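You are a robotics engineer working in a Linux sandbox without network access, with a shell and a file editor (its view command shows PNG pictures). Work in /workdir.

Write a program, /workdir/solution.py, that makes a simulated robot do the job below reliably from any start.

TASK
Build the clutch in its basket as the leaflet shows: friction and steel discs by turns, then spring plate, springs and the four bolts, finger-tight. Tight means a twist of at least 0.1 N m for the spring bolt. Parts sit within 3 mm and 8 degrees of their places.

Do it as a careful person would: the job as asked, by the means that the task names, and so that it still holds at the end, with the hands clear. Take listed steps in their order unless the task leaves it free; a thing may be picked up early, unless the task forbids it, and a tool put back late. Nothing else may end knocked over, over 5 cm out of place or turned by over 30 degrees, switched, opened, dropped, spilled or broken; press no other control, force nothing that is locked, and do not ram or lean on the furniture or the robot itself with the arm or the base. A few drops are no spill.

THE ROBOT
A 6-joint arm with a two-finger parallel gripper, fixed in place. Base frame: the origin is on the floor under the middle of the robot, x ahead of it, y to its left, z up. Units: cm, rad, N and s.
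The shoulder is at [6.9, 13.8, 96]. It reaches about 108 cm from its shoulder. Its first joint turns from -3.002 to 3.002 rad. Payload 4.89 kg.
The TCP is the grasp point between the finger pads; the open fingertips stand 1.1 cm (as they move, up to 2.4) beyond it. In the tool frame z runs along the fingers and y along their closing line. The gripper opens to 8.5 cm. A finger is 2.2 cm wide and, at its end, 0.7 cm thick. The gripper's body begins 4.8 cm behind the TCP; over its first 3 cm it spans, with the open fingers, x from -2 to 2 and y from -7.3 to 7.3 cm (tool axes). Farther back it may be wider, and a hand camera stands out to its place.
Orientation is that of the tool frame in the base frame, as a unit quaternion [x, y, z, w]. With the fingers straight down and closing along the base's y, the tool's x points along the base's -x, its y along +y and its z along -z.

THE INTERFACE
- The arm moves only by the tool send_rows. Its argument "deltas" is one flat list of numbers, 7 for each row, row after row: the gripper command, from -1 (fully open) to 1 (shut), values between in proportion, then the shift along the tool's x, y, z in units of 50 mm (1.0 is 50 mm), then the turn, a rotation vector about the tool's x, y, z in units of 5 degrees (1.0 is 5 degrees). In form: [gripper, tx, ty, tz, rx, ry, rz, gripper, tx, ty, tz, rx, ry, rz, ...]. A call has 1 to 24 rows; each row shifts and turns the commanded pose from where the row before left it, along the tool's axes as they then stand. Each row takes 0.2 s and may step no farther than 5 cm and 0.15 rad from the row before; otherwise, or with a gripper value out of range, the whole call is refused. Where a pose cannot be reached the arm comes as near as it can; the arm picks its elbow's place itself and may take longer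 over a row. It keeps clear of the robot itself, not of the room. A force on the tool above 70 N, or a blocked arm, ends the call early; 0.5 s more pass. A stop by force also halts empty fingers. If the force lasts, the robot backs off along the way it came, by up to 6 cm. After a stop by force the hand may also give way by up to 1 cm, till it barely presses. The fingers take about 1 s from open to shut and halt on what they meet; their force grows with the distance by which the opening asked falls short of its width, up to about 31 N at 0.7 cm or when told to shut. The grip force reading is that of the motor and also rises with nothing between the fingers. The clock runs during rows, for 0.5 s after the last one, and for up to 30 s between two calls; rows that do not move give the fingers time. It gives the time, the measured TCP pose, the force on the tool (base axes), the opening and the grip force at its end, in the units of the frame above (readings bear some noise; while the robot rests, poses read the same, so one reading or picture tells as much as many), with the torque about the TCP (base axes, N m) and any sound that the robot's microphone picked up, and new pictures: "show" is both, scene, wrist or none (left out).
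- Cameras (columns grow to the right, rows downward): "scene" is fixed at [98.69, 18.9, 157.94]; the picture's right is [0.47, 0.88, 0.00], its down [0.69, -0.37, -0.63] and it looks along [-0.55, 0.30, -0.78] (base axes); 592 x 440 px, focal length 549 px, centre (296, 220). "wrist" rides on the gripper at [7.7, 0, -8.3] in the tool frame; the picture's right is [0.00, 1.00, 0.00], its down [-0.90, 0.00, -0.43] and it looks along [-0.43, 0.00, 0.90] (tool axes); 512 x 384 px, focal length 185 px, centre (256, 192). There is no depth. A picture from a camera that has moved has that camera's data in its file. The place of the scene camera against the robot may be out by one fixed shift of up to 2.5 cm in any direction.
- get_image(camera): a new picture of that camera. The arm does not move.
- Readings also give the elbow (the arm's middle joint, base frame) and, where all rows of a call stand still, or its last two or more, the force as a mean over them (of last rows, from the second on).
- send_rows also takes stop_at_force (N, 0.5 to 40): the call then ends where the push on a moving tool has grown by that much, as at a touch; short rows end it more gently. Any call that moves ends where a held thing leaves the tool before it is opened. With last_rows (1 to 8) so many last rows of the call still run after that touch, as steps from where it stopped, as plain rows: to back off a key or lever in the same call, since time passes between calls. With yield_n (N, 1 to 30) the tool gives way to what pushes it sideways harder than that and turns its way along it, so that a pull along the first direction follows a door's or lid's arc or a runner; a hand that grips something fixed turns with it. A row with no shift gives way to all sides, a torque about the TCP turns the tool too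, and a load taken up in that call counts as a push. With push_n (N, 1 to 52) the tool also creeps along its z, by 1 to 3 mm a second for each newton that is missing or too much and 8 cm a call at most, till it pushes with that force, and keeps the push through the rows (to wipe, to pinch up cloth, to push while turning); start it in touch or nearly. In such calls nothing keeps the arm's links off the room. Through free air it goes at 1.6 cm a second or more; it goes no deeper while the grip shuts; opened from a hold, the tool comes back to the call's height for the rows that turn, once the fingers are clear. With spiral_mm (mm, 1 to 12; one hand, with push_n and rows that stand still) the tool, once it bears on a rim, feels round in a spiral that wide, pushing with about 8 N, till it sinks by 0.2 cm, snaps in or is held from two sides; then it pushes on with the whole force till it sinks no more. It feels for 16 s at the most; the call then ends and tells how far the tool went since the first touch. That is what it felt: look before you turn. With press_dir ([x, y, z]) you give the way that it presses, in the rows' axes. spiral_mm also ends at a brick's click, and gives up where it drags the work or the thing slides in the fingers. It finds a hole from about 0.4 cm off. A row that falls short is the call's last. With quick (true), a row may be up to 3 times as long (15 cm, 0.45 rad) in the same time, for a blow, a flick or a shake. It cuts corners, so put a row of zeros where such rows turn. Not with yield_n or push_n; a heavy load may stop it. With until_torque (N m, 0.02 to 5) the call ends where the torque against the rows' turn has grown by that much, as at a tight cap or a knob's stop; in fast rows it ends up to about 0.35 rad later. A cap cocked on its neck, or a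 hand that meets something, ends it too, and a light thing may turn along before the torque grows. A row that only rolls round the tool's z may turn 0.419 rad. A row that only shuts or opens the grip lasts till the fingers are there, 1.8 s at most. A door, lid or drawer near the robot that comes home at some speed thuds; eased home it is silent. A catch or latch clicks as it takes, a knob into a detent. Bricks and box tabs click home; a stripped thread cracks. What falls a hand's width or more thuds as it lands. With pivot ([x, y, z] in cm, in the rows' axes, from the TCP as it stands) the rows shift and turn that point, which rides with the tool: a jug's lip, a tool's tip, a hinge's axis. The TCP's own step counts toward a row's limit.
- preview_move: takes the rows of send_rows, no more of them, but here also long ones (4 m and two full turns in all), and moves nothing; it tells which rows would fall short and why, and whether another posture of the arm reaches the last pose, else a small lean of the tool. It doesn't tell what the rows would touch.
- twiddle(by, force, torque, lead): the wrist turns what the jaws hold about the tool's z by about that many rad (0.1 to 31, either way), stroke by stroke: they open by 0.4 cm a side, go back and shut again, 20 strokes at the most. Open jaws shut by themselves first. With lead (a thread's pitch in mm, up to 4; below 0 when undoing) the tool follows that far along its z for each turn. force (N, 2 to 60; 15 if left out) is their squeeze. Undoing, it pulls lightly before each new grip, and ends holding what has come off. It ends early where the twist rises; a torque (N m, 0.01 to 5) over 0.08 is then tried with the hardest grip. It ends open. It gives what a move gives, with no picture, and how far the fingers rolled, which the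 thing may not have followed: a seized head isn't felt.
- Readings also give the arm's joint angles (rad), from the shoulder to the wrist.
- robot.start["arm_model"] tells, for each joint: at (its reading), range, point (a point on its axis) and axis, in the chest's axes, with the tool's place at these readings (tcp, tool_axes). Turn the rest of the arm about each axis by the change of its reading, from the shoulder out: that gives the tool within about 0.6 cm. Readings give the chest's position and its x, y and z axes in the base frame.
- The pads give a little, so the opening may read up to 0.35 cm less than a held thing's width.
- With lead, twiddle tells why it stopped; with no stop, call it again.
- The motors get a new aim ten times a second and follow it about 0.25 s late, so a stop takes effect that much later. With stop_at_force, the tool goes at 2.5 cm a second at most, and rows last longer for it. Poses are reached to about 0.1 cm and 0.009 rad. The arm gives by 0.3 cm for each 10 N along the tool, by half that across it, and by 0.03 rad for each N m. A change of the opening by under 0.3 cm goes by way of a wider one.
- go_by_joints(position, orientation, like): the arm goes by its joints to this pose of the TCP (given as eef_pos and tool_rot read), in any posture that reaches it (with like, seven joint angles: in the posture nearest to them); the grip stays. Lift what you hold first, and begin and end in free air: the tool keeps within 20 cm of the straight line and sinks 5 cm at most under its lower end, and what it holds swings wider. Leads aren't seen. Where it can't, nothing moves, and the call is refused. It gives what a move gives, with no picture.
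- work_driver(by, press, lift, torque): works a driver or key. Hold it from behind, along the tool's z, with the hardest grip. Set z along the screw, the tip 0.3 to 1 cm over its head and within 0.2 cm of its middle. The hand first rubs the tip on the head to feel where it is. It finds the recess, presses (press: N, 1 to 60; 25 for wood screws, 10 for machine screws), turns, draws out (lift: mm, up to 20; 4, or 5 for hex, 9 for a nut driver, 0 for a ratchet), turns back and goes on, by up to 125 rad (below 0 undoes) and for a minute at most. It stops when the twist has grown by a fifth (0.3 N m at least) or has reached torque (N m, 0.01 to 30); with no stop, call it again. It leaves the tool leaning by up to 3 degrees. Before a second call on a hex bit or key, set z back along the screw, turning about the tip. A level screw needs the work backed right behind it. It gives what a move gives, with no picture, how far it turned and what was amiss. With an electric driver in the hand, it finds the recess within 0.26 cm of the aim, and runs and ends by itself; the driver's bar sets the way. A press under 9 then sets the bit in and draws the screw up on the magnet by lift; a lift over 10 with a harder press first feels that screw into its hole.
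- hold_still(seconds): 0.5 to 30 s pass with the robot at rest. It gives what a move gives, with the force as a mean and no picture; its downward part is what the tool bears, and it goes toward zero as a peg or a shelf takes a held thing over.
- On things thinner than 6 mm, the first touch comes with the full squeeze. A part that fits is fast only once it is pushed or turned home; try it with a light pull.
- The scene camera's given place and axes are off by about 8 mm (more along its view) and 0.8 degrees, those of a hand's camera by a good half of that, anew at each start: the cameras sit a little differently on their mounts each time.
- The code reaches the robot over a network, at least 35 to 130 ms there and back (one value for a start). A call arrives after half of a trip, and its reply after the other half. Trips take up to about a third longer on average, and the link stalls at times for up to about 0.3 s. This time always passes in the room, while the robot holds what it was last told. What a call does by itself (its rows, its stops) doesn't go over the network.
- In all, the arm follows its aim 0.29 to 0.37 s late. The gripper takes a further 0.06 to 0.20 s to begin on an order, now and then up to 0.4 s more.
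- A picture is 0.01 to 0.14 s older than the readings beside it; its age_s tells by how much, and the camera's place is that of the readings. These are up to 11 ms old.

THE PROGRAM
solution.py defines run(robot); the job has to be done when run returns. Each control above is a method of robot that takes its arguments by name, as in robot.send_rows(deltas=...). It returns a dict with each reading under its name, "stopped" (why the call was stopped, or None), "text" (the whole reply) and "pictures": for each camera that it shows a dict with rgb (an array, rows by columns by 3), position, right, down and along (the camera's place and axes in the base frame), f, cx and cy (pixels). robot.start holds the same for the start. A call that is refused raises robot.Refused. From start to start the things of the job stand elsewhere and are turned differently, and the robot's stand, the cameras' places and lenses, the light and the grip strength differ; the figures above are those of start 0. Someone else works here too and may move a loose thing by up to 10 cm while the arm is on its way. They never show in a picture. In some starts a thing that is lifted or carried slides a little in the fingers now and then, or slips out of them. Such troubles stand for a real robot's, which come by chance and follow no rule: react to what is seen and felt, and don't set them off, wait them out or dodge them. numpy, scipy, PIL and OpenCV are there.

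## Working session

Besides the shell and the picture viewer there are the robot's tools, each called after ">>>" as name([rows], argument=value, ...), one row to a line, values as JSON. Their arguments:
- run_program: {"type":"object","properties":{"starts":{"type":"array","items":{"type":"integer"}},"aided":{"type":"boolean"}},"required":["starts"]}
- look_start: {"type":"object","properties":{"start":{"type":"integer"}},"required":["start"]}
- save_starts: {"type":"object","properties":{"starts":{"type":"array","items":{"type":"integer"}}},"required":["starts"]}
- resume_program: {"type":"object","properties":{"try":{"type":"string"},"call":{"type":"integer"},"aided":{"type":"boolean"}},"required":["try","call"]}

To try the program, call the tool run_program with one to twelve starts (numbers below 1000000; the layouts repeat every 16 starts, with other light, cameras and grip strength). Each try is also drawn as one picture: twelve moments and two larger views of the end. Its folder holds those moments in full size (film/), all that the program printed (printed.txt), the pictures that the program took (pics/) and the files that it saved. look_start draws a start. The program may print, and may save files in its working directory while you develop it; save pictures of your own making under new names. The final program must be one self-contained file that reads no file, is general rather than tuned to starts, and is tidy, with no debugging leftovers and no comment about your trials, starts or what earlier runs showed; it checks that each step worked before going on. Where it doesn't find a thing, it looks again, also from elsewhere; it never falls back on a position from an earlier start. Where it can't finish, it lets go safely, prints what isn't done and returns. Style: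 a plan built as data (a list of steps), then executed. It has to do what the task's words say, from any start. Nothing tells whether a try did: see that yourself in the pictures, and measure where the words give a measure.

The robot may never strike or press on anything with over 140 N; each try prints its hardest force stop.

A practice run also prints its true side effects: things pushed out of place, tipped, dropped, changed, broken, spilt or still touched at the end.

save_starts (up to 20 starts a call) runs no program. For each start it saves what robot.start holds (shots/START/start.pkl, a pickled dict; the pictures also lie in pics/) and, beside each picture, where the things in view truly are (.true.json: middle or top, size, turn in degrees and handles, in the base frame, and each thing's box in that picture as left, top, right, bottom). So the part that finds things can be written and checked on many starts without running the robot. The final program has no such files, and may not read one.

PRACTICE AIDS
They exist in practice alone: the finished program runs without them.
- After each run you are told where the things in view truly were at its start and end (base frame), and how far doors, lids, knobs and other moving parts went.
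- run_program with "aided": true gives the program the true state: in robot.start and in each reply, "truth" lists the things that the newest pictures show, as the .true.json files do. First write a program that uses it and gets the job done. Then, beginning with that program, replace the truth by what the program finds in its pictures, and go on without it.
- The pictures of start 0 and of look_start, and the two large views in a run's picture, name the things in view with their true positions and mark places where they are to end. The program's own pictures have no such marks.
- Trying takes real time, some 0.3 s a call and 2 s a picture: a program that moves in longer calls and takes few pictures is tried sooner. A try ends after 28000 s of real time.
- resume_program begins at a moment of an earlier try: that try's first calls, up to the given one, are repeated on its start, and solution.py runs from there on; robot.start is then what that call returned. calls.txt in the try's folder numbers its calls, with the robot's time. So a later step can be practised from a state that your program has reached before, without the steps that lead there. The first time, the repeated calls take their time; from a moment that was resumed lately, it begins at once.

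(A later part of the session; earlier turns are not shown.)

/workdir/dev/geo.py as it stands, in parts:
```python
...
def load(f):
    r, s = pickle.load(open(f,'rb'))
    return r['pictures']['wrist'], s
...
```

>>> run_program(starts=[80,81,82,83,84,85,86,87])

```text
start 80: the program ran to its end; ended at 1677 s after 551 calls; force stops 0; side effects: none; picture: runs/034_start80/film.png
truly, at the start (base frame, cm): friction disc middle [24.8, 49.2, 75.5], turned 1.0 degrees; toothed steel disc middle [62.5, 47.8, 75.5], turned 11.0 degrees; friction disc middle [10.4, 49.1, 75.5], turned 23.0 degrees; toothed steel disc middle [76.8, 48.7, 75.5], turned 25.0 degrees; friction disc middle [24.7, 63.6, 75.5], turned 45.0 degrees; toothed steel disc middle [61.6, 62.2, 75.5], turned 39.0 degrees; friction disc middle [10.3, 63.5, 75.5], turned 67.0 degrees; spring plate middle [72.2, 65.7, 76.4], turned -76.0 degrees; clutch spring middle [28.8, 47.8, 76.9], turned 132.0 degrees; clutch spring middle [43.6, 52.1, 75.2], turned -164.0 degrees; clutch spring middle [45.3, 47.9, 77.1], turned 0.0 degrees; clutch spring middle [47.1, 52.1, 75.2], turned 164.0 degrees; spring bolt middle [36.1, 42.9, 75.8], turned 0.0 degrees; spring bolt middle [32.9, 38.6, 75.1], turned 26.0 degrees; spring bolt middle [45.3, 42.9, 75.8], turned 0.0 degrees; spring bolt middle [49.9, 42.9, 75.8], turned 0.0 degrees
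truly, at the end (base frame, cm): friction disc middle [43.0, 63.1, 79.0], turned 180.0 degrees; spring plate middle [43.0, 63.0, 80.2], turned -90.0 degrees; clutch spring middle [41.2, 64.9, 80.9], turned 171.0 degrees; clutch spring middle [44.9, 61.1, 80.9], turned -117.0 degrees; clutch spring middle [44.9, 64.8, 80.9], turned -48.0 degrees; clutch spring middle [41.2, 61.1, 80.9], turned 152.0 degrees; spring bolt middle [41.2, 64.8, 82.2], turned -1.0 degrees; spring bolt middle [41.2, 61.2, 82.1], turned 38.0 degrees; spring bolt middle [44.8, 61.2, 82.2], turned -79.0 degrees; spring bolt middle [44.8, 64.8, 82.2], turned -29.0 degrees; clutch leaflet middle [49.1, 87.8, 87.3], turned -11.0 degrees; bolt holder middle [43.2, 45.5, 75.4], turned 0.0 degrees; disc board middle [69.2, 55.4, 74.7], turned 4.0 degrees; disc board middle [17.5, 56.3, 74.7], turned 1.0 degrees
friction disc (layer 1): the arm was stopped: stopped in row 7: the held thing left the tool; the commanded pose is now the measured one
steel disc (layer 4): the arm was stopped: stopped in row 8: the held thing left the tool; the commanded pose is now the measured one
steel disc (layer 6): the arm was stopped: stopped in row 15: the held thing left the tool; the commanded pose is now the measured one
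The clutch is built.

start 81: the program ran to its end; ended at 1705 s after 464 calls; force stops 0; side effects: none; picture: runs/034_start81/film.png
truly, at the start (base frame, cm): friction disc middle [44.8, 33.9, 75.5], turned -45.0 degrees; toothed steel disc middle [71.9, 4.9, 75.5], turned -36.0 degrees; friction disc middle [34.6, 44.1, 75.5], turned -23.0 degrees; toothed steel disc middle [82.5, -4.9, 75.5], turned -22.0 degrees; friction disc middle [55.0, 44.0, 75.5], turned -1.0 degrees; toothed steel disc middle [81.6, 15.5, 75.5], turned -8.0 degrees; friction disc middle [44.9, 54.2, 75.5], turned 21.0 degrees; spring plate middle [83.8, 6.6, 76.6], turned 97.0 degrees; clutch spring middle [58.3, 32.2, 75.2], turned -13.0 degrees; clutch spring middle [63.1, 25.1, 75.2], turned -11.0 degrees; clutch spring middle [65.8, 22.9, 75.2], turned 50.0 degrees; clutch spring middle [70.9, 23.4, 77.2], turned -115.0 degrees; spring bolt middle [47.5, 18.8, 75.1], turned 122.0 degrees; spring bolt middle [55.6, 19.2, 75.8], turned -45.0 degrees; spring bolt middle [54.3, 12.2, 75.1], turned 4.0 degrees; spring bolt middle [58.5, 10.0, 75.1], turned 175.0 degrees
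truly, at the end (base frame, cm): friction disc middle [71.4, 31.8, 79.0], turned -105.0 degrees; friction disc middle [71.4, 31.8, 78.5], turned -165.0 degrees; spring plate middle [71.4, 31.8, 80.2], turned 135.0 degrees; clutch spring middle [71.4, 29.2, 80.9], turned 54.0 degrees; clutch spring middle [68.9, 31.8, 80.9], turned -62.0 degrees; clutch spring middle [71.5, 34.4, 80.9], turned 107.0 degrees; clutch spring middle [74.1, 31.7, 80.9], turned 162.0 degrees; spring bolt middle [68.8, 31.8, 82.1], turned 106.0 degrees; spring bolt middle [74.0, 31.8, 82.2], turned -43.0 degrees; spring bolt middle [71.4, 29.2, 82.2], turned 72.0 degrees; spring bolt middle [71.4, 34.4, 82.2], turned 165.0 degrees; clutch leaflet middle [90.8, 46.5, 87.3], turned -44.0 degrees; bolt holder middle [59.1, 19.4, 75.4], turned -45.0 degrees; disc board middle [82.0, 5.2, 74.7], turned -43.0 degrees; disc board middle [44.8, 44.1, 74.7], turned -45.0 degrees
spring plate: the arm was stopped: stopped in row 3: the held thing left the tool; the commanded pose is now the measured one
bolt 4: the bolt is not where it was
The clutch is built.

start 82: the program ran to its end; ended at 1608 s after 435 calls; force stops 0; side effects: none; picture: runs/034_start82/film.png
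truly, at the start (base frame, cm): friction disc middle [56.1, 35.6, 75.5], turned -45.0 degrees; toothed steel disc middle [81.6, 8.7, 75.5], turned -37.0 degrees; friction disc middle [45.9, 45.7, 75.5], turned -23.0 degrees; toothed steel disc middle [91.9, -1.4, 75.5], turned -23.0 degrees; friction disc middle [66.2, 45.8, 75.5], turned -1.0 degrees; toothed steel disc middle [91.7, 19.0, 75.5], turned -10.0 degrees; friction disc middle [56.0, 55.9, 75.5], turned 21.0 degrees; spring plate middle [97.5, 17.5, 76.5], turned -44.0 degrees; clutch spring middle [66.6, 31.5, 75.2], turned 122.0 degrees; clutch spring middle [72.8, 27.2, 77.2], turned 87.0 degrees; clutch spring middle [71.4, 22.8, 75.2], turned -119.0 degrees; clutch spring middle [76.4, 15.2, 75.2], turned 138.0 degrees; spring bolt middle [59.4, 22.5, 75.8], turned -45.0 degrees; spring bolt middle [57.3, 15.3, 75.1], turned -90.0 degrees; spring bolt middle [63.6, 11.4, 75.1], turned 67.0 degrees; spring bolt middle [67.5, 7.3, 75.1], turned -37.0 degrees
truly, at the end (base frame, cm): friction disc middle [78.5, 31.8, 79.0], turned -105.0 degrees; spring plate middle [78.5, 31.9, 80.2], turned -45.0 degrees; clutch spring middle [75.9, 31.7, 80.9], turned 100.0 degrees; clutch spring middle [81.1, 31.7, 80.9], turned 36.0 degrees; clutch spring middle [78.5, 34.3, 80.9], turned -83.0 degrees; clutch spring middle [78.4, 29.2, 80.9], turned -90.0 degrees; spring bolt middle [81.1, 31.8, 82.2], turned -39.0 degrees; spring bolt middle [78.5, 29.2, 82.2], turned -16.0 degrees; spring bolt middle [78.5, 34.4, 82.2], turned 44.0 degrees; spring bolt middle [75.9, 31.8, 82.1], turned -15.0 degrees; clutch leaflet middle [96.9, 44.8, 87.3], turned -42.0 degrees; bolt holder middle [66.3, 19.4, 75.4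], turned -45.0 degrees; disc board middle [91.8, 8.8, 74.7], turned -44.0 degrees; disc board middle [56.0, 45.8, 74.7], turned -45.0 degrees
The clutch is built.

start 83: the program ran to its end; ended at 1438 s after 402 calls; force stops 0; side effects: none; picture: runs/034_start83/film.png
truly, at the start (base frame, cm): friction disc middle [49.0, 36.5, 75.5], turned -48.0 degrees; toothed steel disc middle [77.0, 11.4, 75.5], turned -37.0 degrees; friction disc middle [39.2, 47.2, 75.5], turned -26.0 degrees; toothed steel disc middle [87.1, 1.6, 75.5], turned -31.0 degrees; friction disc middle [59.6, 46.2, 75.5], turned -4.0 degrees; toothed steel disc middle [86.9, 21.8, 75.5], turned -9.0 degrees; friction disc middle [49.9, 56.9, 75.5], turned 18.0 degrees; spring plate middle [96.1, 3.4, 76.3], turned 170.0 degrees; clutch spring middle [59.4, 29.6, 77.1], turned -45.0 degrees; clutch spring middle [63.9, 31.6, 75.2], turned 167.0 degrees; clutch spring middle [67.1, 21.3, 77.1], turned 47.0 degrees; clutch spring middle [75.7, 14.5, 76.8], turned 37.0 degrees; spring bolt middle [55.9, 26.0, 75.8], turned -45.0 degrees; spring bolt middle [59.1, 22.8, 75.8], turned -45.0 degrees; spring bolt middle [62.4, 19.5, 75.8], turned -45.0 degrees; spring bolt middle [70.5, 3.2, 75.1], turned -64.0 degrees
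truly, at the end (base frame, cm): friction disc middle [74.9, 35.4, 79.0], turned -105.0 degrees; spring plate middle [74.9, 35.4, 80.2], turned -135.0 degrees; clutch spring middle [72.3, 35.3, 80.9], turned -77.0 degrees; clutch spring middle [77.6, 35.3, 80.9], turned 118.0 degrees; clutch spring middle [75.0, 38.0, 80.9], turned 27.0 degrees; clutch spring middle [74.9, 32.8, 80.9], turned 82.0 degrees; spring bolt middle [72.4, 35.4, 82.1], turned -82.0 degrees; spring bolt middle [75.0, 38.0, 82.2], turned -51.0 degrees; spring bolt middle [77.6, 35.4, 82.2], turned -40.0 degrees; spring bolt middle [75.0, 32.8, 82.2], turned -76.0 degrees; clutch leaflet middle [94.8, 47.3, 87.3], turned -32.0 degrees; bolt holder middle [62.6, 22.9, 75.4], turned -45.0 degrees; disc board middle [87.1, 11.6, 74.7], turned -44.0 degrees; disc board middle [49.4, 46.7, 74.7], turned -48.0 degrees
The clutch is built.

start 84: the program ran to its end; ended at 1797 s after 498 calls; force stops 0; side effects: none; picture: runs/034_start84/film.png
truly, at the start (base frame, cm): friction disc middle [23.7, 56.0, 75.5], turned 3.0 degrees; toothed steel disc middle [61.4, 56.7, 75.5], turned 6.0 degrees; friction disc middle [9.4, 55.2, 75.5], turned 25.0 degrees; toothed steel disc middle [75.8, 56.5, 75.5], turned 20.0 degrees; friction disc middle [22.9, 70.4, 75.5], turned 47.0 degrees; toothed steel disc middle [61.6, 71.1, 75.5], turned 34.0 degrees; friction disc middle [8.5, 69.6, 75.5], turned 69.0 degrees; spring plate middle [76.2, 78.2, 76.4], turned -156.0 degrees; clutch spring middle [35.5, 63.4, 74.8], turned 1.0 degrees; clutch spring middle [38.1, 64.2, 74.8], turned -180.0 degrees; clutch spring middle [48.7, 66.3, 77.2], turned -87.0 degrees; clutch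 spring middle [54.3, 65.4, 75.8], turned -49.0 degrees; spring bolt middle [35.9, 48.2, 75.1], turned -142.0 degrees; spring bolt middle [40.7, 54.1, 75.8], turned 1.0 degrees; spring bolt middle [45.3, 54.2, 75.8], turned 1.0 degrees; spring bolt middle [49.9, 54.3, 75.8], turned 1.0 degrees
truly, at the end (base frame, cm): friction disc middle [43.1, 72.9, 79.0], turned -60.0 degrees; spring plate middle [43.0, 73.0, 80.2], turned -90.0 degrees; clutch spring middle [44.9, 71.2, 80.9], turned 30.0 degrees; clutch spring middle [41.2, 71.2, 80.9], turned 2.0 degrees; clutch spring middle [44.8, 74.8, 80.9], turned -162.0 degrees; clutch spring middle [41.3, 74.9, 80.9], turned -8.0 degrees; spring bolt middle [44.9, 71.1, 82.2], turned -177.0 degrees; spring bolt middle [41.2, 74.8, 82.2], turned -55.0 degrees; spring bolt middle [44.9, 74.8, 82.2], turned -5.0 degrees; spring bolt middle [41.2, 71.1, 82.1], turned -50.0 degrees; clutch leaflet middle [34.6, 97.2, 87.3], turned -1.0 degrees; bolt holder middle [43.0, 56.8, 75.4], turned 1.0 degrees; disc board middle [68.7, 63.8, 74.7], turned -1.0 degrees; disc board middle [16.1, 62.8, 74.7], turned 3.0 degrees
spring 3: the fingers met something above the spring
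spring 3: the fingers met something above the spring
The clutch is built.

start 85: the program ran to its end; ended at 1612 s after 488 calls; force stops 0; side effects: none; picture: runs/034_start85/film.png
truly, at the start (base frame, cm): friction disc middle [23.8, 58.9, 75.5], turned -1.0 degrees; toothed steel disc middle [62.6, 58.2, 75.5], turned 7.0 degrees; friction disc middle [9.4, 59.1, 75.5], turned 21.0 degrees; toothed steel disc middle [76.9, 57.9, 75.5], turned 20.0 degrees; friction disc middle [24.0, 73.3, 75.5], turned 43.0 degrees; toothed steel disc middle [62.8, 72.7, 75.5], turned 29.0 degrees; friction disc middle [9.6, 73.5, 75.5], turned 65.0 degrees; spring plate middle [64.3, 63.1, 76.6], turned 17.0 degrees; clutch spring middle [26.9, 58.5, 76.6], turned -130.0 degrees; clutch spring middle [40.5, 60.4, 77.1], turned 7.0 degrees; clutch spring middle [47.4, 63.8, 77.1], turned -38.0 degrees; clutch spring middle [51.5, 60.6, 77.1], turned -39.0 degrees; spring bolt middle [37.3, 48.6, 75.1], turned -146.0 degrees; spring bolt middle [41.5, 52.7, 75.8], turned -44.0 degrees; spring bolt middle [43.6, 47.4, 75.1], turned -23.0 degrees; spring bolt middle [51.7, 49.3, 75.0], turned 140.0 degrees
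truly, at the end (base frame, cm): friction disc middle [43.0, 73.0, 79.0], turned -60.0 degrees; spring plate middle [43.0, 73.0, 80.2], turned 0.0 degrees; clutch spring middle [44.8, 71.1, 80.9], turned -92.0 degrees; clutch spring middle [41.2, 74.7, 80.9], turned 63.0 degrees; clutch spring middle [44.9, 74.9, 80.9], turned -88.0 degrees; clutch spring middle [41.1, 71.2, 80.9], turned -134.0 degrees; spring bolt middle [41.2, 74.8, 82.2], turned -150.0 degrees; spring bolt middle [44.8, 74.8, 82.2], turned -94.0 degrees; spring bolt middle [41.2, 71.2, 82.1], turned -61.0 degrees; spring bolt middle [44.8, 71.2, 82.2], turned 132.0 degrees; bolt holder middle [43.0, 58.3, 75.4], turned 7.0 degrees; clutch leaflet middle [29.7, 94.8, 87.3], turned 0.0 degrees; disc board middle [69.8, 65.2, 74.7], turned -1.0 degrees; disc board middle [16.7, 66.2, 74.7], turned -1.0 degrees
The clutch is built.

start 86: the program ran to its end; ended at 1437 s after 398 calls; force stops 0; side effects: none; picture: runs/034_start86/film.png
truly, at the start (base frame, cm): friction disc middle [18.1, 64.7, 75.5], turned -1.0 degrees; toothed steel disc middle [57.7, 64.2, 75.5], turned 5.0 degrees; friction disc middle [3.7, 65.0, 75.5], turned 21.0 degrees; toothed steel disc middle [72.0, 63.6, 75.5], turned 19.0 degrees; friction disc middle [18.4, 79.1, 75.5], turned 43.0 degrees; toothed steel disc middle [58.2, 78.6, 75.5], turned 33.0 degrees; friction disc middle [4.0, 79.4, 75.5], turned 65.0 degrees; spring plate middle [68.8, 82.7, 76.3], turned 74.0 degrees; clutch spring middle [32.3, 66.4, 75.2], turned 110.0 degrees; clutch spring middle [35.7, 62.9, 77.1], turned 0.0 degrees; clutch spring middle [43.2, 67.9, 75.2], turned -57.0 degrees; clutch spring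 middle [44.9, 59.5, 77.1], turned -24.0 degrees; spring bolt middle [29.7, 54.0, 75.1], turned 119.0 degrees; spring bolt middle [35.7, 57.9, 75.8], turned 0.0 degrees; spring bolt middle [36.2, 52.2, 75.1], turned 166.0 degrees; spring bolt middle [47.9, 53.1, 75.1], turned 2.0 degrees
truly, at the end (base frame, cm): friction disc middle [38.1, 78.0, 79.0], turned -60.0 degrees; spring plate middle [38.1, 78.0, 80.2], turned 89.0 degrees; clutch spring middle [39.8, 76.1, 80.9], turned 137.0 degrees; clutch spring middle [36.2, 79.9, 80.9], turned 37.0 degrees; clutch spring middle [39.8, 79.8, 80.9], turned -98.0 degrees; clutch spring middle [36.2, 76.2, 80.9], turned -64.0 degrees; spring bolt middle [36.2, 79.8, 82.2], turned 99.0 degrees; spring bolt middle [39.9, 79.8, 82.2], turned -1.0 degrees; spring bolt middle [36.2, 76.1, 82.1], turned 151.0 degrees; spring bolt middle [39.9, 76.1, 82.2], turned 9.0 degrees; clutch leaflet middle [30.4, 102.7, 87.3], turned -3.0 degrees; bolt holder middle [38.5, 60.4, 75.4], turned 0.0 degrees; disc board middle [65.1, 71.1, 74.7], turned -2.0 degrees; disc board middle [11.1, 72.0, 74.7], turned -1.0 degrees
spring 2: the fingers met something above the spring
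The clutch is built.

start 87: the program ran to its end; ended at 1530 s after 425 calls; force stops 0; side effects: none; picture: runs/034_start87/film.png
truly, at the start (base frame, cm): friction disc middle [18.1, 61.1, 75.5], turned 1.0 degrees; toothed steel disc middle [57.7, 61.1, 75.5], turned 10.0 degrees; friction disc middle [3.7, 60.8, 75.5], turned 23.0 degrees; toothed steel disc middle [72.1, 61.9, 75.5], turned 24.0 degrees; friction disc middle [17.8, 75.5, 75.5], turned 45.0 degrees; toothed steel disc middle [56.9, 75.5, 75.5], turned 38.0 degrees; friction disc middle [3.4, 75.2, 75.5], turned 67.0 degrees; spring plate middle [65.3, 73.6, 76.6], turned -14.0 degrees; clutch spring middle [22.0, 59.4, 76.9], turned 6.0 degrees; clutch spring middle [38.3, 68.0, 75.2], turned -94.0 degrees; clutch spring middle [41.9, 69.0, 74.8], turned 178.0 degrees; clutch spring middle [48.1, 71.4, 74.8], turned -93.0 degrees; spring bolt middle [31.1, 52.3, 75.1], turned 126.0 degrees; spring bolt middle [35.7, 57.9, 75.8], turned 0.0 degrees; spring bolt middle [35.5, 53.6, 75.1], turned -46.0 degrees; spring bolt middle [44.9, 57.9, 75.8], turned 0.0 degrees
truly, at the end (base frame, cm): friction disc middle [38.0, 78.0, 79.0], turned 180.0 degrees; spring plate middle [38.0, 78.0, 80.2], turned 0.0 degrees; clutch spring middle [36.2, 79.9, 80.9], turned 54.0 degrees; clutch spring middle [39.9, 79.7, 80.9], turned -136.0 degrees; clutch spring middle [36.2, 76.1, 80.9], turned -91.0 degrees; clutch spring middle [40.0, 76.2, 80.9], turned 144.0 degrees; spring bolt middle [39.9, 76.1, 82.2], turned 116.0 degrees; spring bolt middle [39.9, 79.8, 82.2], turned 4.0 degrees; spring bolt middle [36.2, 76.1, 82.1], turned -75.0 degrees; spring bolt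 middle [36.2, 79.8, 82.2], turned -22.0 degrees; clutch leaflet middle [45.5, 99.1, 87.3], turned 5.0 degrees; bolt holder middle [38.0, 60.5, 75.4], turned 0.0 degrees; disc board middle [64.5, 68.7, 74.7], turned 3.0 degrees; disc board middle [10.7, 68.1, 74.7], turned 1.0 degrees
The clutch is built.
```

```bash
cd /workdir; for s in 80 81 82 83 84 85 86 87; do echo -n "$s: "; grep -hE "^##   (tight|snug)" runs/034_start$s/trace.txt | awk '/snug/{g=$3} /tight/{printf "%s N: %s Nm h=%s | ", g, $3, $4}'; echo; done; cat runs/034_start80/printed.txt | head; ls runs/034_start80 | grep -v pkl; ls runs/034_start80/film
```

```text
80: 22.5 N: 0.148 Nm h=0.12 | 23.3 N: 0.15 Nm h=0.13 | 22.4 N: 0.133 Nm h=0.05 | 22.8 N: 0.165 Nm h=0.11 | 
81: 42.4 N: 0.268 Nm h=0.05 | 41.7 N: 0.25 Nm h=0.06 | 42.2 N: 0.303 Nm h=-0.08 | 41.5 N: 0.298 Nm h=0.06 | 
82: 37.8 N: 0.25 Nm h=0.15 | 38.1 N: 0.278 Nm h=0.12 | 37.7 N: 0.263 Nm h=0.04 | 37.6 N: 0.247 Nm h=0.13 | 
83: 32.0 N: 0.223 Nm h=0.08 | 31.7 N: 0.225 Nm h=0.09 | 31.8 N: 0.163 Nm h=-0.05 | 31.4 N: 0.228 Nm h=0.08 | 
84: 37.6 N: 0.315 Nm h=0.11 | 38.2 N: 0.302 Nm h=0.12 | 38.0 N: 0.158 Nm h=-0.01 | 37.9 N: 0.257 Nm h=0.12 | 
85: 24.5 N: 0.155 Nm h=0.05 | 24.6 N: 0.157 Nm h=0.06 | 25.4 N: 0.113 Nm h=-0.06 | 24.4 N: 0.185 Nm h=0.09 | 
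86: 33.9 N: 0.233 Nm h=0.12 | 33.5 N: 0.242 Nm h=0.14 | 34.3 N: 0.243 Nm h=0.03 | 33.5 N: 0.22 Nm h=0.17 | 
87: 38.8 N: 0.253 Nm h=0.14 | 37.7 N: 0.21 Nm h=0.14 | 37.6 N: 0.163 Nm h=0.04 | 38.4 N: 0.263 Nm h=0.14 | 
friction disc (layer 1): the arm was stopped: stopped in row 7: the held thing left the tool; the commanded pose is now the measured one
steel disc (layer 4): the arm was stopped: stopped in row 8: the held thing left the tool; the commanded pose is now the measured one
steel disc (layer 6): the arm was stopped: stopped in row 15: the held thing left the tool; the commanded pose is now the measured one
The clutch is built.
calls.txt
film
film.png
pics
printed.txt
solution.py
trace.txt
00_0s.png
01_70s.png
02_94s.png
03_163s.png
04_231s.png
05_341s.png
06_422s.png
07_616s.png
08_871s.png
09_1199s.png
10_1397s.png
11_1677s.png
```

View /workdir/runs/034_start80/film.png

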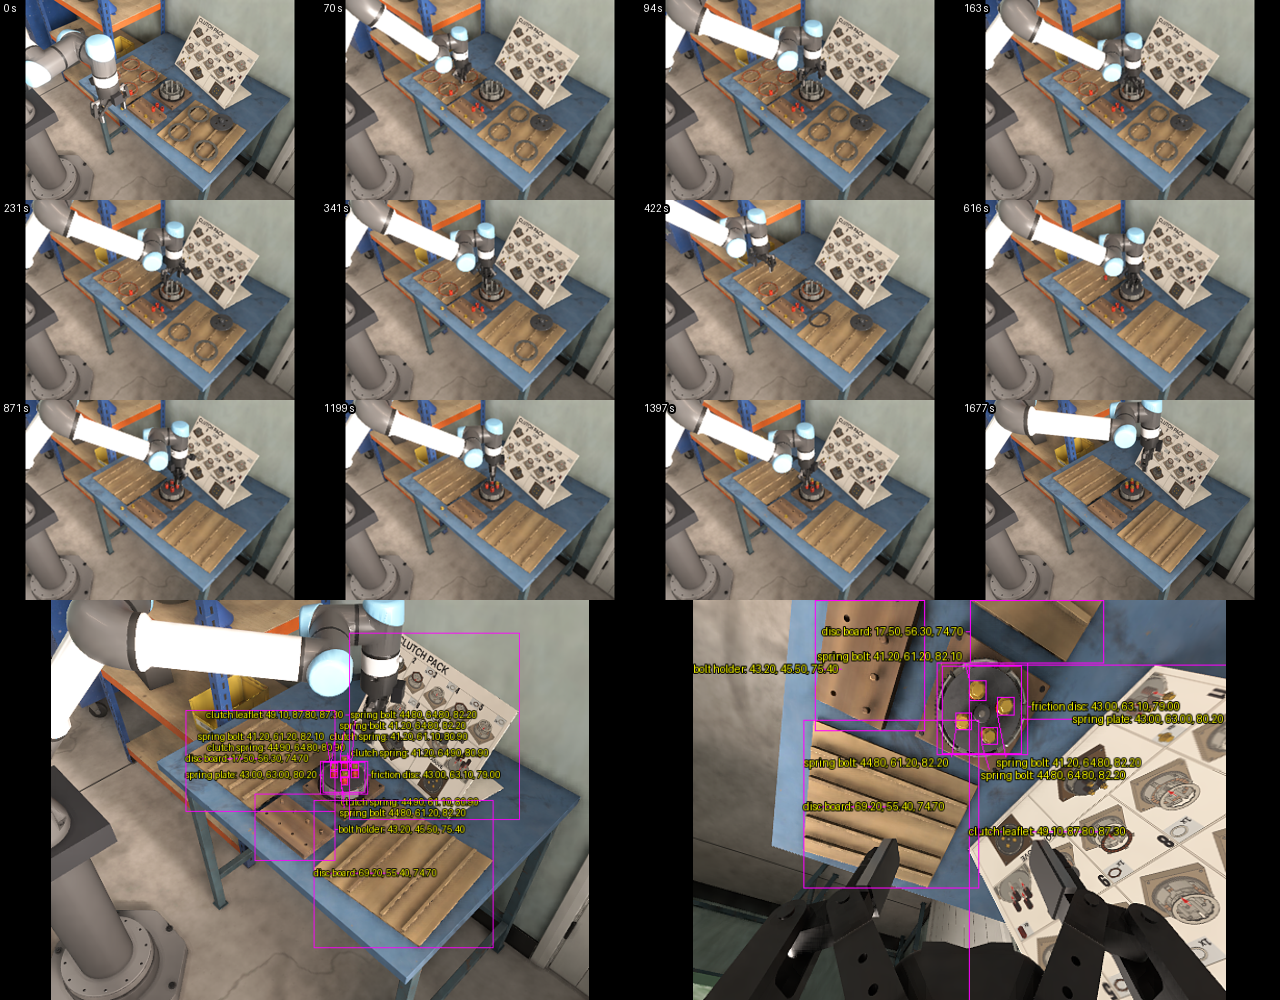

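```bash
cd /workdir && for s in 84 85 87; do echo "== $s"; grep -hE "^##   (twiddle|snug|tight)" runs/034_start$s/trace.txt | sed 's/the twist at the wrist rose to the torque asked for/TQ/; s/##   //; s/None//g' | cut -c1-230; done
```

```text
== 84
twiddle 996.5 [44.84, 74.8, 85.45] 19.024 7  
twiddle 1059.1 [44.89, 74.78, 85.16] 15.708 6  
twiddle 1095.1 [44.85, 74.82, 85.05] 3.159 4 TQ 
snug 37.6 1.24 [0.32]
tight 0.315 0.11
twiddle 1204.6 [41.2, 74.8, 85.29] 19.024 7  
twiddle 1266.4 [41.23, 74.91, 85.02] 15.708 6  
twiddle 1301.5 [41.23, 74.82, 84.94] 4.328 4 TQ 
snug 38.2 1.27 [0.3]
tight 0.302 0.12
twiddle 1411.4 [41.13, 71.12, 85.36] 19.024 7  
twiddle 1473.5 [41.2, 71.14, 85.07] 15.708 6  
twiddle 1516.7 [41.21, 71.16, 85.01] 3.264 5 TQ 
snug 38.0 1.33 [0.08, 0.08, 0.12, 0.13, 0.15, 0.15, 0.16, 0.15, 0.14]
tight 0.158 -0.01
twiddle 1676.2 [44.9, 71.13, 85.38] 19.024 7  
twiddle 1739.4 [44.9, 71.16, 85.09] 15.708 6  
twiddle 1773.5 [44.87, 71.11, 85.04] 3.491 4 TQ 
snug 37.9 1.3 [0.26]
tight 0.257 0.12
== 85
twiddle 660.4 [44.84, 74.88, 85.33] 19.024 7  
twiddle 721.2 [44.88, 74.89, 85.07] 15.708 6  
twiddle 767.7 [44.87, 74.81, 85.06] 4.555 5 TQ 
snug 24.5 1.37 [0.16, 0.14, 0.08]
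tight 0.155 0.05
twiddle 884.5 [41.17, 74.9, 85.37] 19.024 7  
twiddle 946.0 [41.14, 74.81, 85.15] 15.708 6  
twiddle 975.2 [41.16, 74.85, 85.0] 3.072 3 TQ 
snug 24.6 1.38 [0.16, 0.14, 0.11]
tight 0.157 0.06
twiddle 1107.2 [41.15, 71.18, 85.35] 19.024 7  
twiddle 1169.0 [41.15, 71.15, 85.03] 15.708 6  
twiddle 1194.3 [41.1, 71.16, 84.94] 2.426 3 it turns too hard, or the strokes slip, at about 0.14 N m 
snug 25.4 1.31 [0.07, 0.07, 0.07, 0.04, 0.07, 0.03, 0.03, -0.04, -0.05, -0.11, -0.01, 0.06, 0.07, 0.11, 0.11, 0.11]
tight 0.113 -0.06
twiddle 1473.4 [44.81, 71.14, 85.33] 19.024 7  
twiddle 1534.1 [44.83, 71.1, 85.09] 15.708 6  
twiddle 1562.9 [44.84, 71.18, 84.99] 5.271 3  
snug 24.4 1.32 [0.0, 0.08, 0.19, 0.15, 0.12]
tight 0.185 0.09
== 87
twiddle 755.5 [39.86, 79.78, 85.23] 18.85 7  
twiddle 817.5 [39.85, 79.83, 85.05] 15.708 6  
twiddle 852.6 [39.88, 79.82, 84.95] 3.438 4 TQ 
snug 38.8 1.26 [0.25]
tight 0.253 0.14
twiddle 963.9 [36.19, 79.85, 85.36] 18.85 7  
twiddle 1025.7 [36.22, 79.82, 85.14] 15.708 6  
twiddle 1063.1 [36.19, 79.8, 84.96] 3.822 4 TQ 
snug 37.7 1.33 [0.21]
tight 0.21 0.14
twiddle 1172.3 [36.17, 76.2, 85.34] 18.85 7  
twiddle 1235.9 [36.23, 76.16, 85.02] 15.708 6  
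twiddle 1269.6 [36.22, 76.17, 85.0] 3.456 4 TQ 
snug 37.6 1.32 [0.13, 0.16, 0.16, 0.13, 0.13]
tight 0.163 0.04
twiddle 1408.2 [39.84, 76.14, 85.38] 18.85 7  
twiddle 1470.6 [39.84, 76.16, 85.14] 15.708 6  
twiddle 1506.5 [39.83, 76.15, 85.03] 3.438 4 TQ 
snug 38.4 1.28 [0.26]
tight 0.263 0.14
```

```bash
cd /workdir && python3 - <<'EOF'
import glob,numpy as np
rows=[]
for f in sorted(glob.glob('runs/02[378]*/trace.txt')+glob.glob('runs/03[14]*/trace.txt')):
    out=[];tw=[]
    for l in open(f):
        w=l.split()
        if w[:2]==['##','twiddle']: tw.append(l)
        if w[:2]==['##','snug']: g=float(w[2]); n=l.count(',')+1
        if w[:2]==['##','tight']:
            ang=sum(float(t.split(']')[1].split()[0]) for t in tw); 
            out.append(f"{float(w[2])/g*1000:4.1f} h{float(w[3]):5.2f} a{ang:4.1f} n{n:2d} {'T' if 'rose' in tw[-1] else 's' if 'slip' in tw[-1] else '-'}"); tw=[]
    if out: print(f[5:16],int(g),' | '.join(out))
EOF
grep -n "send\|twiddle\|snug\|tight" runs/034_start84/trace.txt | awk -F: '{print $2":"$3}' | sed -n '/twiddle 1516.7/,/tight/p' | cut -c1-150
```

```text
##   twiddle 1516.7 [41.21, 71.16, 85.01] 3.264 5 the twist at the wrist rose to the torque asked for None:
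send 1519.0 [41.21 71.16 85.01] [41.21, 71.17, 85.01] [0.0, 0.8, -0.9] 2.05 2.05  :
send 1520.4 [41.21 71.16 85.01] [41.2, 71.17, 85.01] [-0.4, 0.0, 0.9] 0.0 1.19  :
send 1521.3 [41.21 71.16 85.01] [41.2, 71.17, 85.01] [-0.5, -0.1, 0.0] 0.0 1.19  :
send 1527.6 [41.21 71.16 85.01] [41.2, 71.17, 85.01] [0.3, -0.3, 3.1] 0.0 1.19  :
send 1534.0 [41.21 71.16 85.01] [41.2, 71.17, 85.01] [-0.7, 0.6, 0.2] 0.0 1.24  :
send 1540.3 [41.21 71.16 85.01] [41.2, 71.18, 85.01] [0.0, -1.1, -0.3] 0.0 1.24  :
send 1546.6 [41.21 71.16 85.01] [41.21, 71.18, 85.01] [0.1, 0.7, 0.1] 0.0 1.24  :
send 1553.0 [41.21 71.16 85.01] [41.21, 71.18, 85.0] [1.1, 0.1, 0.3] 0.0 1.24  :
send 1559.3 [41.21 71.16 85.01] [41.21, 71.19, 85.01] [0.2, 0.9, 0.4] 0.0 1.27  :
send 1565.6 [41.21 71.16 85.01] [41.2, 71.18, 85.01] [-1.0, 0.0, 0.1] 0.0 1.33  :
send 1572.0 [41.21 71.16 85.01] [41.21, 71.18, 85.01] [0.5, 0.0, 0.2] 0.0 1.33  :
##   snug 38.0 1.33 [0.08, 0.08, 0.12, 0.13, 0.15, 0.15, 0.16, 0.15, 0.14]:
send 1578.5 [41.21 71.16 85.01] [41.21, 71.18, 85.0] [-0.5, 1.0, -0.1] 2.13 2.09  :
send 1579.9 [41.21 71.16 87.5 ] [41.12, 71.24, 87.56] [-0.3, 0.5, 0.3] 2.13 2.09  :
send 1581.2 [41.21 71.16 87.5 ] [41.12, 71.24, 87.55] [0.5, -0.2, 0.0] 0.4 0.41  :
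send 1583.9 [41.21 71.16 85.4 ] [41.14, 71.12, 85.69] [0.4, -1.0, 1.0] 0.4 0.41 stopped in row 9: the force on the tool changed by as much as was aske
send 1585.2 [41.14 71.12 88.19] [41.18, 71.19, 88.2] [0.3, 0.0, 0.3] 0.4 0.41  :
##   tight 0.158 -0.01:Traceback (most recent call last):
  File "<stdin>", line 11, in <module>
ValueError: could not convert string to float: 'False'
```

```bash
cd /workdir && cat > dev/t_tight.py <<'EOF'
import glob,sys
for f in sorted(sum((glob.glob('runs/'+p+'*/trace.txt') for p in sys.argv[1:]),[])):
    out=[];tw=[]
    for l in open(f):
        w=l.split()
        if w[:2]==['##','twiddle']: tw.append(l)
        if w[:2]==['##','snug']: g=float(w[2]); n=l.count(',')+1; wd=float(w[3])
        if w[:2]==['##','tight'] and tw:
            ang=sum(float(t.split(']')[1].split()[0]) for t in tw); 
            out.append(f"{float(w[2])/g*1000:4.1f} h{float(w[3]):5.2f} a{ang:4.1f} n{n:2d} {'T' if 'rose' in tw[-1] else 's' if 'slip' in tw[-1] else '-'}"); tw=[]
    if out: print(f[5:16],int(g),' | '.join(out))
EOF
python3 dev/t_tight.py 028 031 034; grep "send\|twiddle\|snug\|tight" runs/034_start84/trace.txt | sed -n '/twiddle 1773.5/,/tight/p' | cut -c1-130
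```

```text
028_start52 27  7.2 h 0.12 a40.0 n17 - |  7.6 h 0.11 a38.2 n10 T |  4.6 h 0.01 a38.7 n34 T |  7.2 h 0.13 a38.2 n14 T
028_start53 31  8.1 h 0.04 a40.0 n16 - |  4.7 h 0.03 a37.0 n 3 T |  4.5 h-0.11 a40.0 n27 - |  7.8 h 0.03 a40.0 n 1 -
028_start60 21  6.7 h 0.14 a39.3 n 8 s |  5.4 h 0.14 a40.0 n 3 - |  5.1 h 0.01 a37.9 n36 T |  5.2 h 0.03 a18.9 n36 T |  5.6 h-0.03 a 3.7 n12 T |  9.2 h 0.13 a40.0 n12 -
031_start64 35  6.7 h 0.14 a40.0 n 5 - |  8.3 h 0.14 a40.0 n16 - |  4.0 h 0.00 a37.9 n 5 T |  7.1 h 0.14 a38.0 n 1 T
031_start65 38  8.2 h 0.06 a37.7 n 1 T |  7.0 h 0.05 a40.0 n20 - |  4.5 h-0.08 a38.0 n 8 T |  8.1 h 0.08 a38.0 n 1 T
031_start70 37  6.7 h 0.08 a38.0 n 1 T |  4.6 h 0.07 a37.8 n 3 T |  4.4 h-0.04 a38.0 n 4 T |  6.1 h 0.09 a37.7 n 1 T
031_start75 22  7.8 h 0.17 a37.4 n 3 T |  7.7 h 0.18 a38.4 n12 T |  6.3 h 0.04 a38.0 n15 T |  8.0 h 0.17 a38.4 n10 T
034_start80 22  6.6 h 0.12 a37.8 n 3 T |  6.4 h 0.13 a40.0 n 8 - |  5.9 h 0.05 a40.0 n12 - |  7.2 h 0.11 a40.0 n13 -
034_start81 41  6.3 h 0.05 a38.0 n 1 T |  6.0 h 0.06 a37.7 n 1 T |  7.2 h-0.08 a36.8 n 2 T |  7.2 h 0.06 a37.8 n 1 T
034_start82 37  6.6 h 0.15 a38.0 n 1 T |  7.3 h 0.12 a37.7 n 1 T |  7.0 h 0.04 a36.8 n 2 T |  6.6 h 0.13 a37.7 n 1 T
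034_start83 31  7.0 h 0.08 a40.0 n 1 - |  7.1 h 0.09 a37.5 n 1 T |  5.1 h-0.05 a38.4 n 4 T |  7.3 h 0.08 a38.7 n 1 T
034_start84 37  8.4 h 0.11 a37.9 n 1 T |  7.9 h 0.12 a39.1 n 1 T |  4.2 h-0.01 a38.0 n 9 T |  6.8 h 0.12 a38.2 n 1 T
034_start85 24  6.3 h 0.05 a39.3 n 3 T |  6.4 h 0.06 a37.8 n 3 T |  4.4 h-0.06 a37.2 n16 s |  7.6 h 0.09 a40.0 n 5 -
034_start86 33  6.9 h 0.12 a39.0 n 1 T |  7.2 h 0.14 a40.0 n 8 - |  7.1 h 0.03 a36.8 n 2 T |  6.6 h 0.17 a38.0 n 1 T
034_start87 38  6.5 h 0.14 a38.0 n 1 T |  5.6 h 0.14 a38.4 n 1 T |  4.3 h 0.04 a38.0 n 5 T |  6.8 h 0.14 a38.0 n 1 T
##   twiddle 1773.5 [44.87, 71.11, 85.04] 3.491 4 the twist at the wrist rose to the torque asked for None
send 1774.4 [44.87 71.11 85.04] [44.87, 71.11, 85.04] [0.2, -0.1, 0.2] 1.89 1.89  
send 1775.7 [44.87 71.11 85.04] [44.87, 71.12, 85.04] [0.8, 0.9, 0.1] 0.0 1.24  
send 1776.7 [44.87 71.11 85.04] [44.87, 71.11, 85.04] [1.5, 0.1, -0.9] 0.0 1.3  
##   snug 37.9 1.3 [0.26]
send 1783.9 [44.87 71.11 85.04] [44.87, 71.11, 85.05] [0.1, 0.0, 0.0] 2.13 2.16  
send 1785.2 [44.87 71.11 87.5 ] [44.79, 71.16, 87.55] [0.1, 0.2, 0.1] 2.13 2.16  
send 1786.5 [44.87 71.11 87.5 ] [44.8, 71.16, 87.56] [-1.3, -0.2, -0.6] 0.4 0.32  
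send 1789.0 [44.87 71.11 85.4 ] [44.82, 71.19, 85.82] [0.1, 0.9, 0.0] 0.4 0.27 stopped in row 9: the force on the tool changed by 
send 1790.4 [44.82 71.19 88.32] [44.86, 71.05, 88.29] [0.0, -0.1, -0.5] 0.4 0.31  
##   tight 0.257 0.12
```

```bash
cd /workdir && for s in 81 84 86 87; do echo "== $s"; grep -hE "^##" runs/034_start$s/trace.txt | awk '/plan.*bolt.*basket/{on=1} on&&/lowered/{printf "%s ", $3} on&&/twiddle/{printf "tw %s ", $6} /tight/{print "h",$4; on=0}'; done; python3 - <<'EOF'
import json
t=json.load(open('/workdir/shots/0/pics/000_scene.true.json'))
print(t.keys())
for x in t['things']:
    if 'bolt' in x['name'] or 'basket' in x['name']: print({k:v for k,v in x.items() if k!='box'})
for k in t:
    if k!='things': print(k,str(t[k])[:1500])
EOF
```

```text
== 81
0.38 0.37 -0.03 tw 85.44] tw 85.38] tw 85.12] h 0.05
0.38 0.36 0.0 tw 85.61] tw 85.38] tw 85.16] h 0.06
0.44 0.34 -0.13 tw 85.44] tw 85.22] tw 85.14] h -0.08
0.58 0.57 0.09 0.09 0.09 tw 85.6] tw 85.23] tw 85.27] h 0.06
== 84
0.01 tw 85.45] tw 85.16] tw 85.05] h 0.11
0.4 -0.03 tw 85.29] tw 85.02] tw 84.94] h 0.12
0.37 -0.06 tw 85.36] tw 85.07] tw 85.01] h -0.01
-0.03 tw 85.38] tw 85.09] tw 85.04] h 0.12
== 86
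-0.0 tw 85.24] tw 84.99] tw 84.94] h 0.12
0.4 -0.0 tw 85.42] tw 85.18] tw 84.97] h 0.14
0.46 -0.12 tw 85.22] tw 85.04] tw 85.03] h 0.03
0.01 tw 85.33] tw 85.08] tw 85.0] h 0.17
== 87
0.44 0.35 -0.01 tw 85.23] tw 85.05] tw 84.95] h 0.14
0.41 0.01 tw 85.36] tw 85.14] tw 84.96] h 0.14
0.34 -0.14 tw 85.34] tw 85.02] tw 85.0] h 0.04
0.37 0.34 -0.07 tw 85.38] tw 85.14] tw 85.03] h 0.14
dict_keys(['time_s', 'things'])
{'name': 'spring bolt', 'centre': [36.1, 42.9, 75.8], 'size': [1.9, 1.9, 2.3], 'yaw': 0.0, 'tilt': 0, 'foot_top_z': [74.7, 77.0]}
{'name': 'spring bolt', 'centre': [33.0, 38.6, 75.1], 'size': [1.9, 1.9, 2.3], 'yaw': 26.0, 'tilt': 0, 'foot_top_z': [74.0, 76.3]}
{'name': 'spring bolt', 'centre': [45.3, 42.9, 75.8], 'size': [1.9, 1.9, 2.3], 'yaw': 0.0, 'tilt': 0, 'foot_top_z': [74.7, 77.0]}
{'name': 'spring bolt', 'centre': [49.9, 42.9, 75.8], 'size': [1.9, 1.9, 2.3], 'yaw': 0.0, 'tilt': 0, 'foot_top_z': [74.7, 77.0]}
time_s 0.0
```

```bash
cd /workdir && cat > /tmp/c.py <<'EOF'
import glob,re,numpy as np
R=[]
for f in sorted(glob.glob('runs/028*/trace.txt')+glob.glob('runs/03[14]*/trace.txt')):
    L=[l for l in open(f) if l.startswith('send') or l.startswith('##')]; k=0
    for i,l in enumerate(L):
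        if l.startswith('##   snug'):
            w=l.split(); g=float(w[2]); tw=eval(l[l.index('['):]); 
            if not tw: continue
            br=lambda s:re.findall(r'\[([^\]]*)\]',s)
            z=float(br(L[i-1])[1].split(',')[2])
            j=i-1
            while L[j].startswith('send') and float(L[j].split(']')[3].split()[0])==0.0: j-=1
            w0=float(L[j+1].split(']')[3].split()[1])
            t=next(x for x in L[i+1:i+9] if 'stopped in row' in x or x.startswith('##   tight'))
            if not t.startswith('send'): continue
            zt=float(br(t)[1].split(',')[2]); k+=1
            R.append((round(z-zt,2),round(max(tw)/g*1000,1),w0,g,len(tw),k,f[5:16]))
R.sort()
for r in R: print(*r)
EOF
python3 /tmp/c.py | column -c 160
```

```text
bash: column: command not found
Exception ignored on flushing sys.stdout:
BrokenPipeError: [Errno 32] Broken pipe
```

```bash
cd /workdir && python3 /tmp/c.py | awk '{printf "%s %s w%s g%d n%s #%s | ", $1,$2,$3,$4,$5,$6; if (NR%5==0) print ""}'
```

```text
-0.92 6.6 w1.29 g36 n5 #1 | -0.91 6.6 w1.22 g37 n1 #1 | -0.9 5.8 w1.35 g22 n12 #3 | -0.88 5.4 w1.28 g22 n3 #2 | -0.88 7.9 w1.21 g38 n1 #2 | 
-0.86 7.2 w1.35 g33 n8 #2 | -0.86 8.0 w1.36 g22 n10 #4 | -0.85 6.6 w1.25 g33 n1 #4 | -0.85 6.8 w1.35 g22 n8 #1 | -0.84 5.6 w1.28 g37 n1 #2 | 
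-0.84 6.4 w1.24 g38 n1 #1 | -0.83 9.3 w1.37 g21 n12 #6 | -0.82 7.8 w1.35 g23 n12 #2 | -0.81 6.8 w1.24 g33 n1 #1 | -0.81 7.7 w1.36 g27 n10 #2 | 
-0.79 7.0 w1.37 g22 n13 #4 | -0.78 5.0 w1.38 g21 n36 #4 | -0.78 6.5 w1.2 g24 n3 #2 | -0.78 6.6 w1.23 g37 n1 #4 | -0.78 6.9 w1.24 g37 n1 #4 | 
-0.77 6.2 w1.24 g37 n1 #4 | -0.77 6.8 w1.24 g38 n1 #4 | -0.77 7.8 w1.28 g24 n5 #4 | -0.77 8.2 w1.27 g37 n1 #1 | -0.76 7.2 w1.19 g27 n17 #1 | 
-0.76 7.2 w1.37 g27 n14 #4 | -0.76 8.0 w1.2 g31 n16 #1 | -0.76 8.5 w1.24 g37 n1 #1 | -0.75 7.3 w1.23 g38 n1 #2 | -0.74 6.5 w1.27 g24 n3 #1 | 
-0.73 4.6 w1.28 g28 n34 #3 | -0.73 6.9 w1.19 g32 n1 #1 | -0.73 8.4 w1.22 g35 n16 #2 | -0.72 6.8 w1.22 g36 n1 #1 | -0.72 6.9 w1.22 g31 n1 #2 | 
-0.72 7.0 w1.21 g34 n2 #3 | -0.72 8.0 w1.24 g22 n3 #1 | -0.71 6.7 w1.23 g22 n3 #1 | -0.71 8.1 w1.25 g38 n1 #4 | -0.7 4.3 w1.19 g37 n5 #3 | 
-0.7 6.1 w1.35 g23 n15 #3 | -0.7 6.4 w1.25 g42 n1 #1 | -0.7 7.9 w1.21 g31 n1 #4 | -0.69 3.9 w1.19 g35 n5 #3 | -0.69 4.7 w1.35 g31 n3 #2 | 
-0.69 6.9 w1.2 g37 n2 #3 | -0.69 7.0 w1.23 g35 n1 #4 | -0.68 4.2 w1.19 g38 n9 #3 | -0.68 7.3 w1.24 g31 n1 #4 | -0.67 4.4 w1.19 g31 n27 #3 | 
-0.67 4.6 w1.37 g36 n3 #2 | -0.67 6.0 w1.22 g41 n1 #2 | -0.66 5.2 w1.28 g21 n36 #3 | -0.66 6.4 w1.36 g23 n8 #2 | -0.66 6.8 w1.21 g38 n20 #2 | 
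-0.65 7.2 w1.23 g41 n1 #4 | -0.64 4.4 w1.19 g36 n4 #3 | -0.64 5.7 w1.39 g21 n12 #5 | -0.63 5.0 w1.21 g31 n4 #3 | -0.61 4.3 w1.31 g25 n16 #3 | 
-0.54 7.1 w1.2 g42 n2 #3 | -0.53 4.5 w1.2 g37 n8 #3 | 
```

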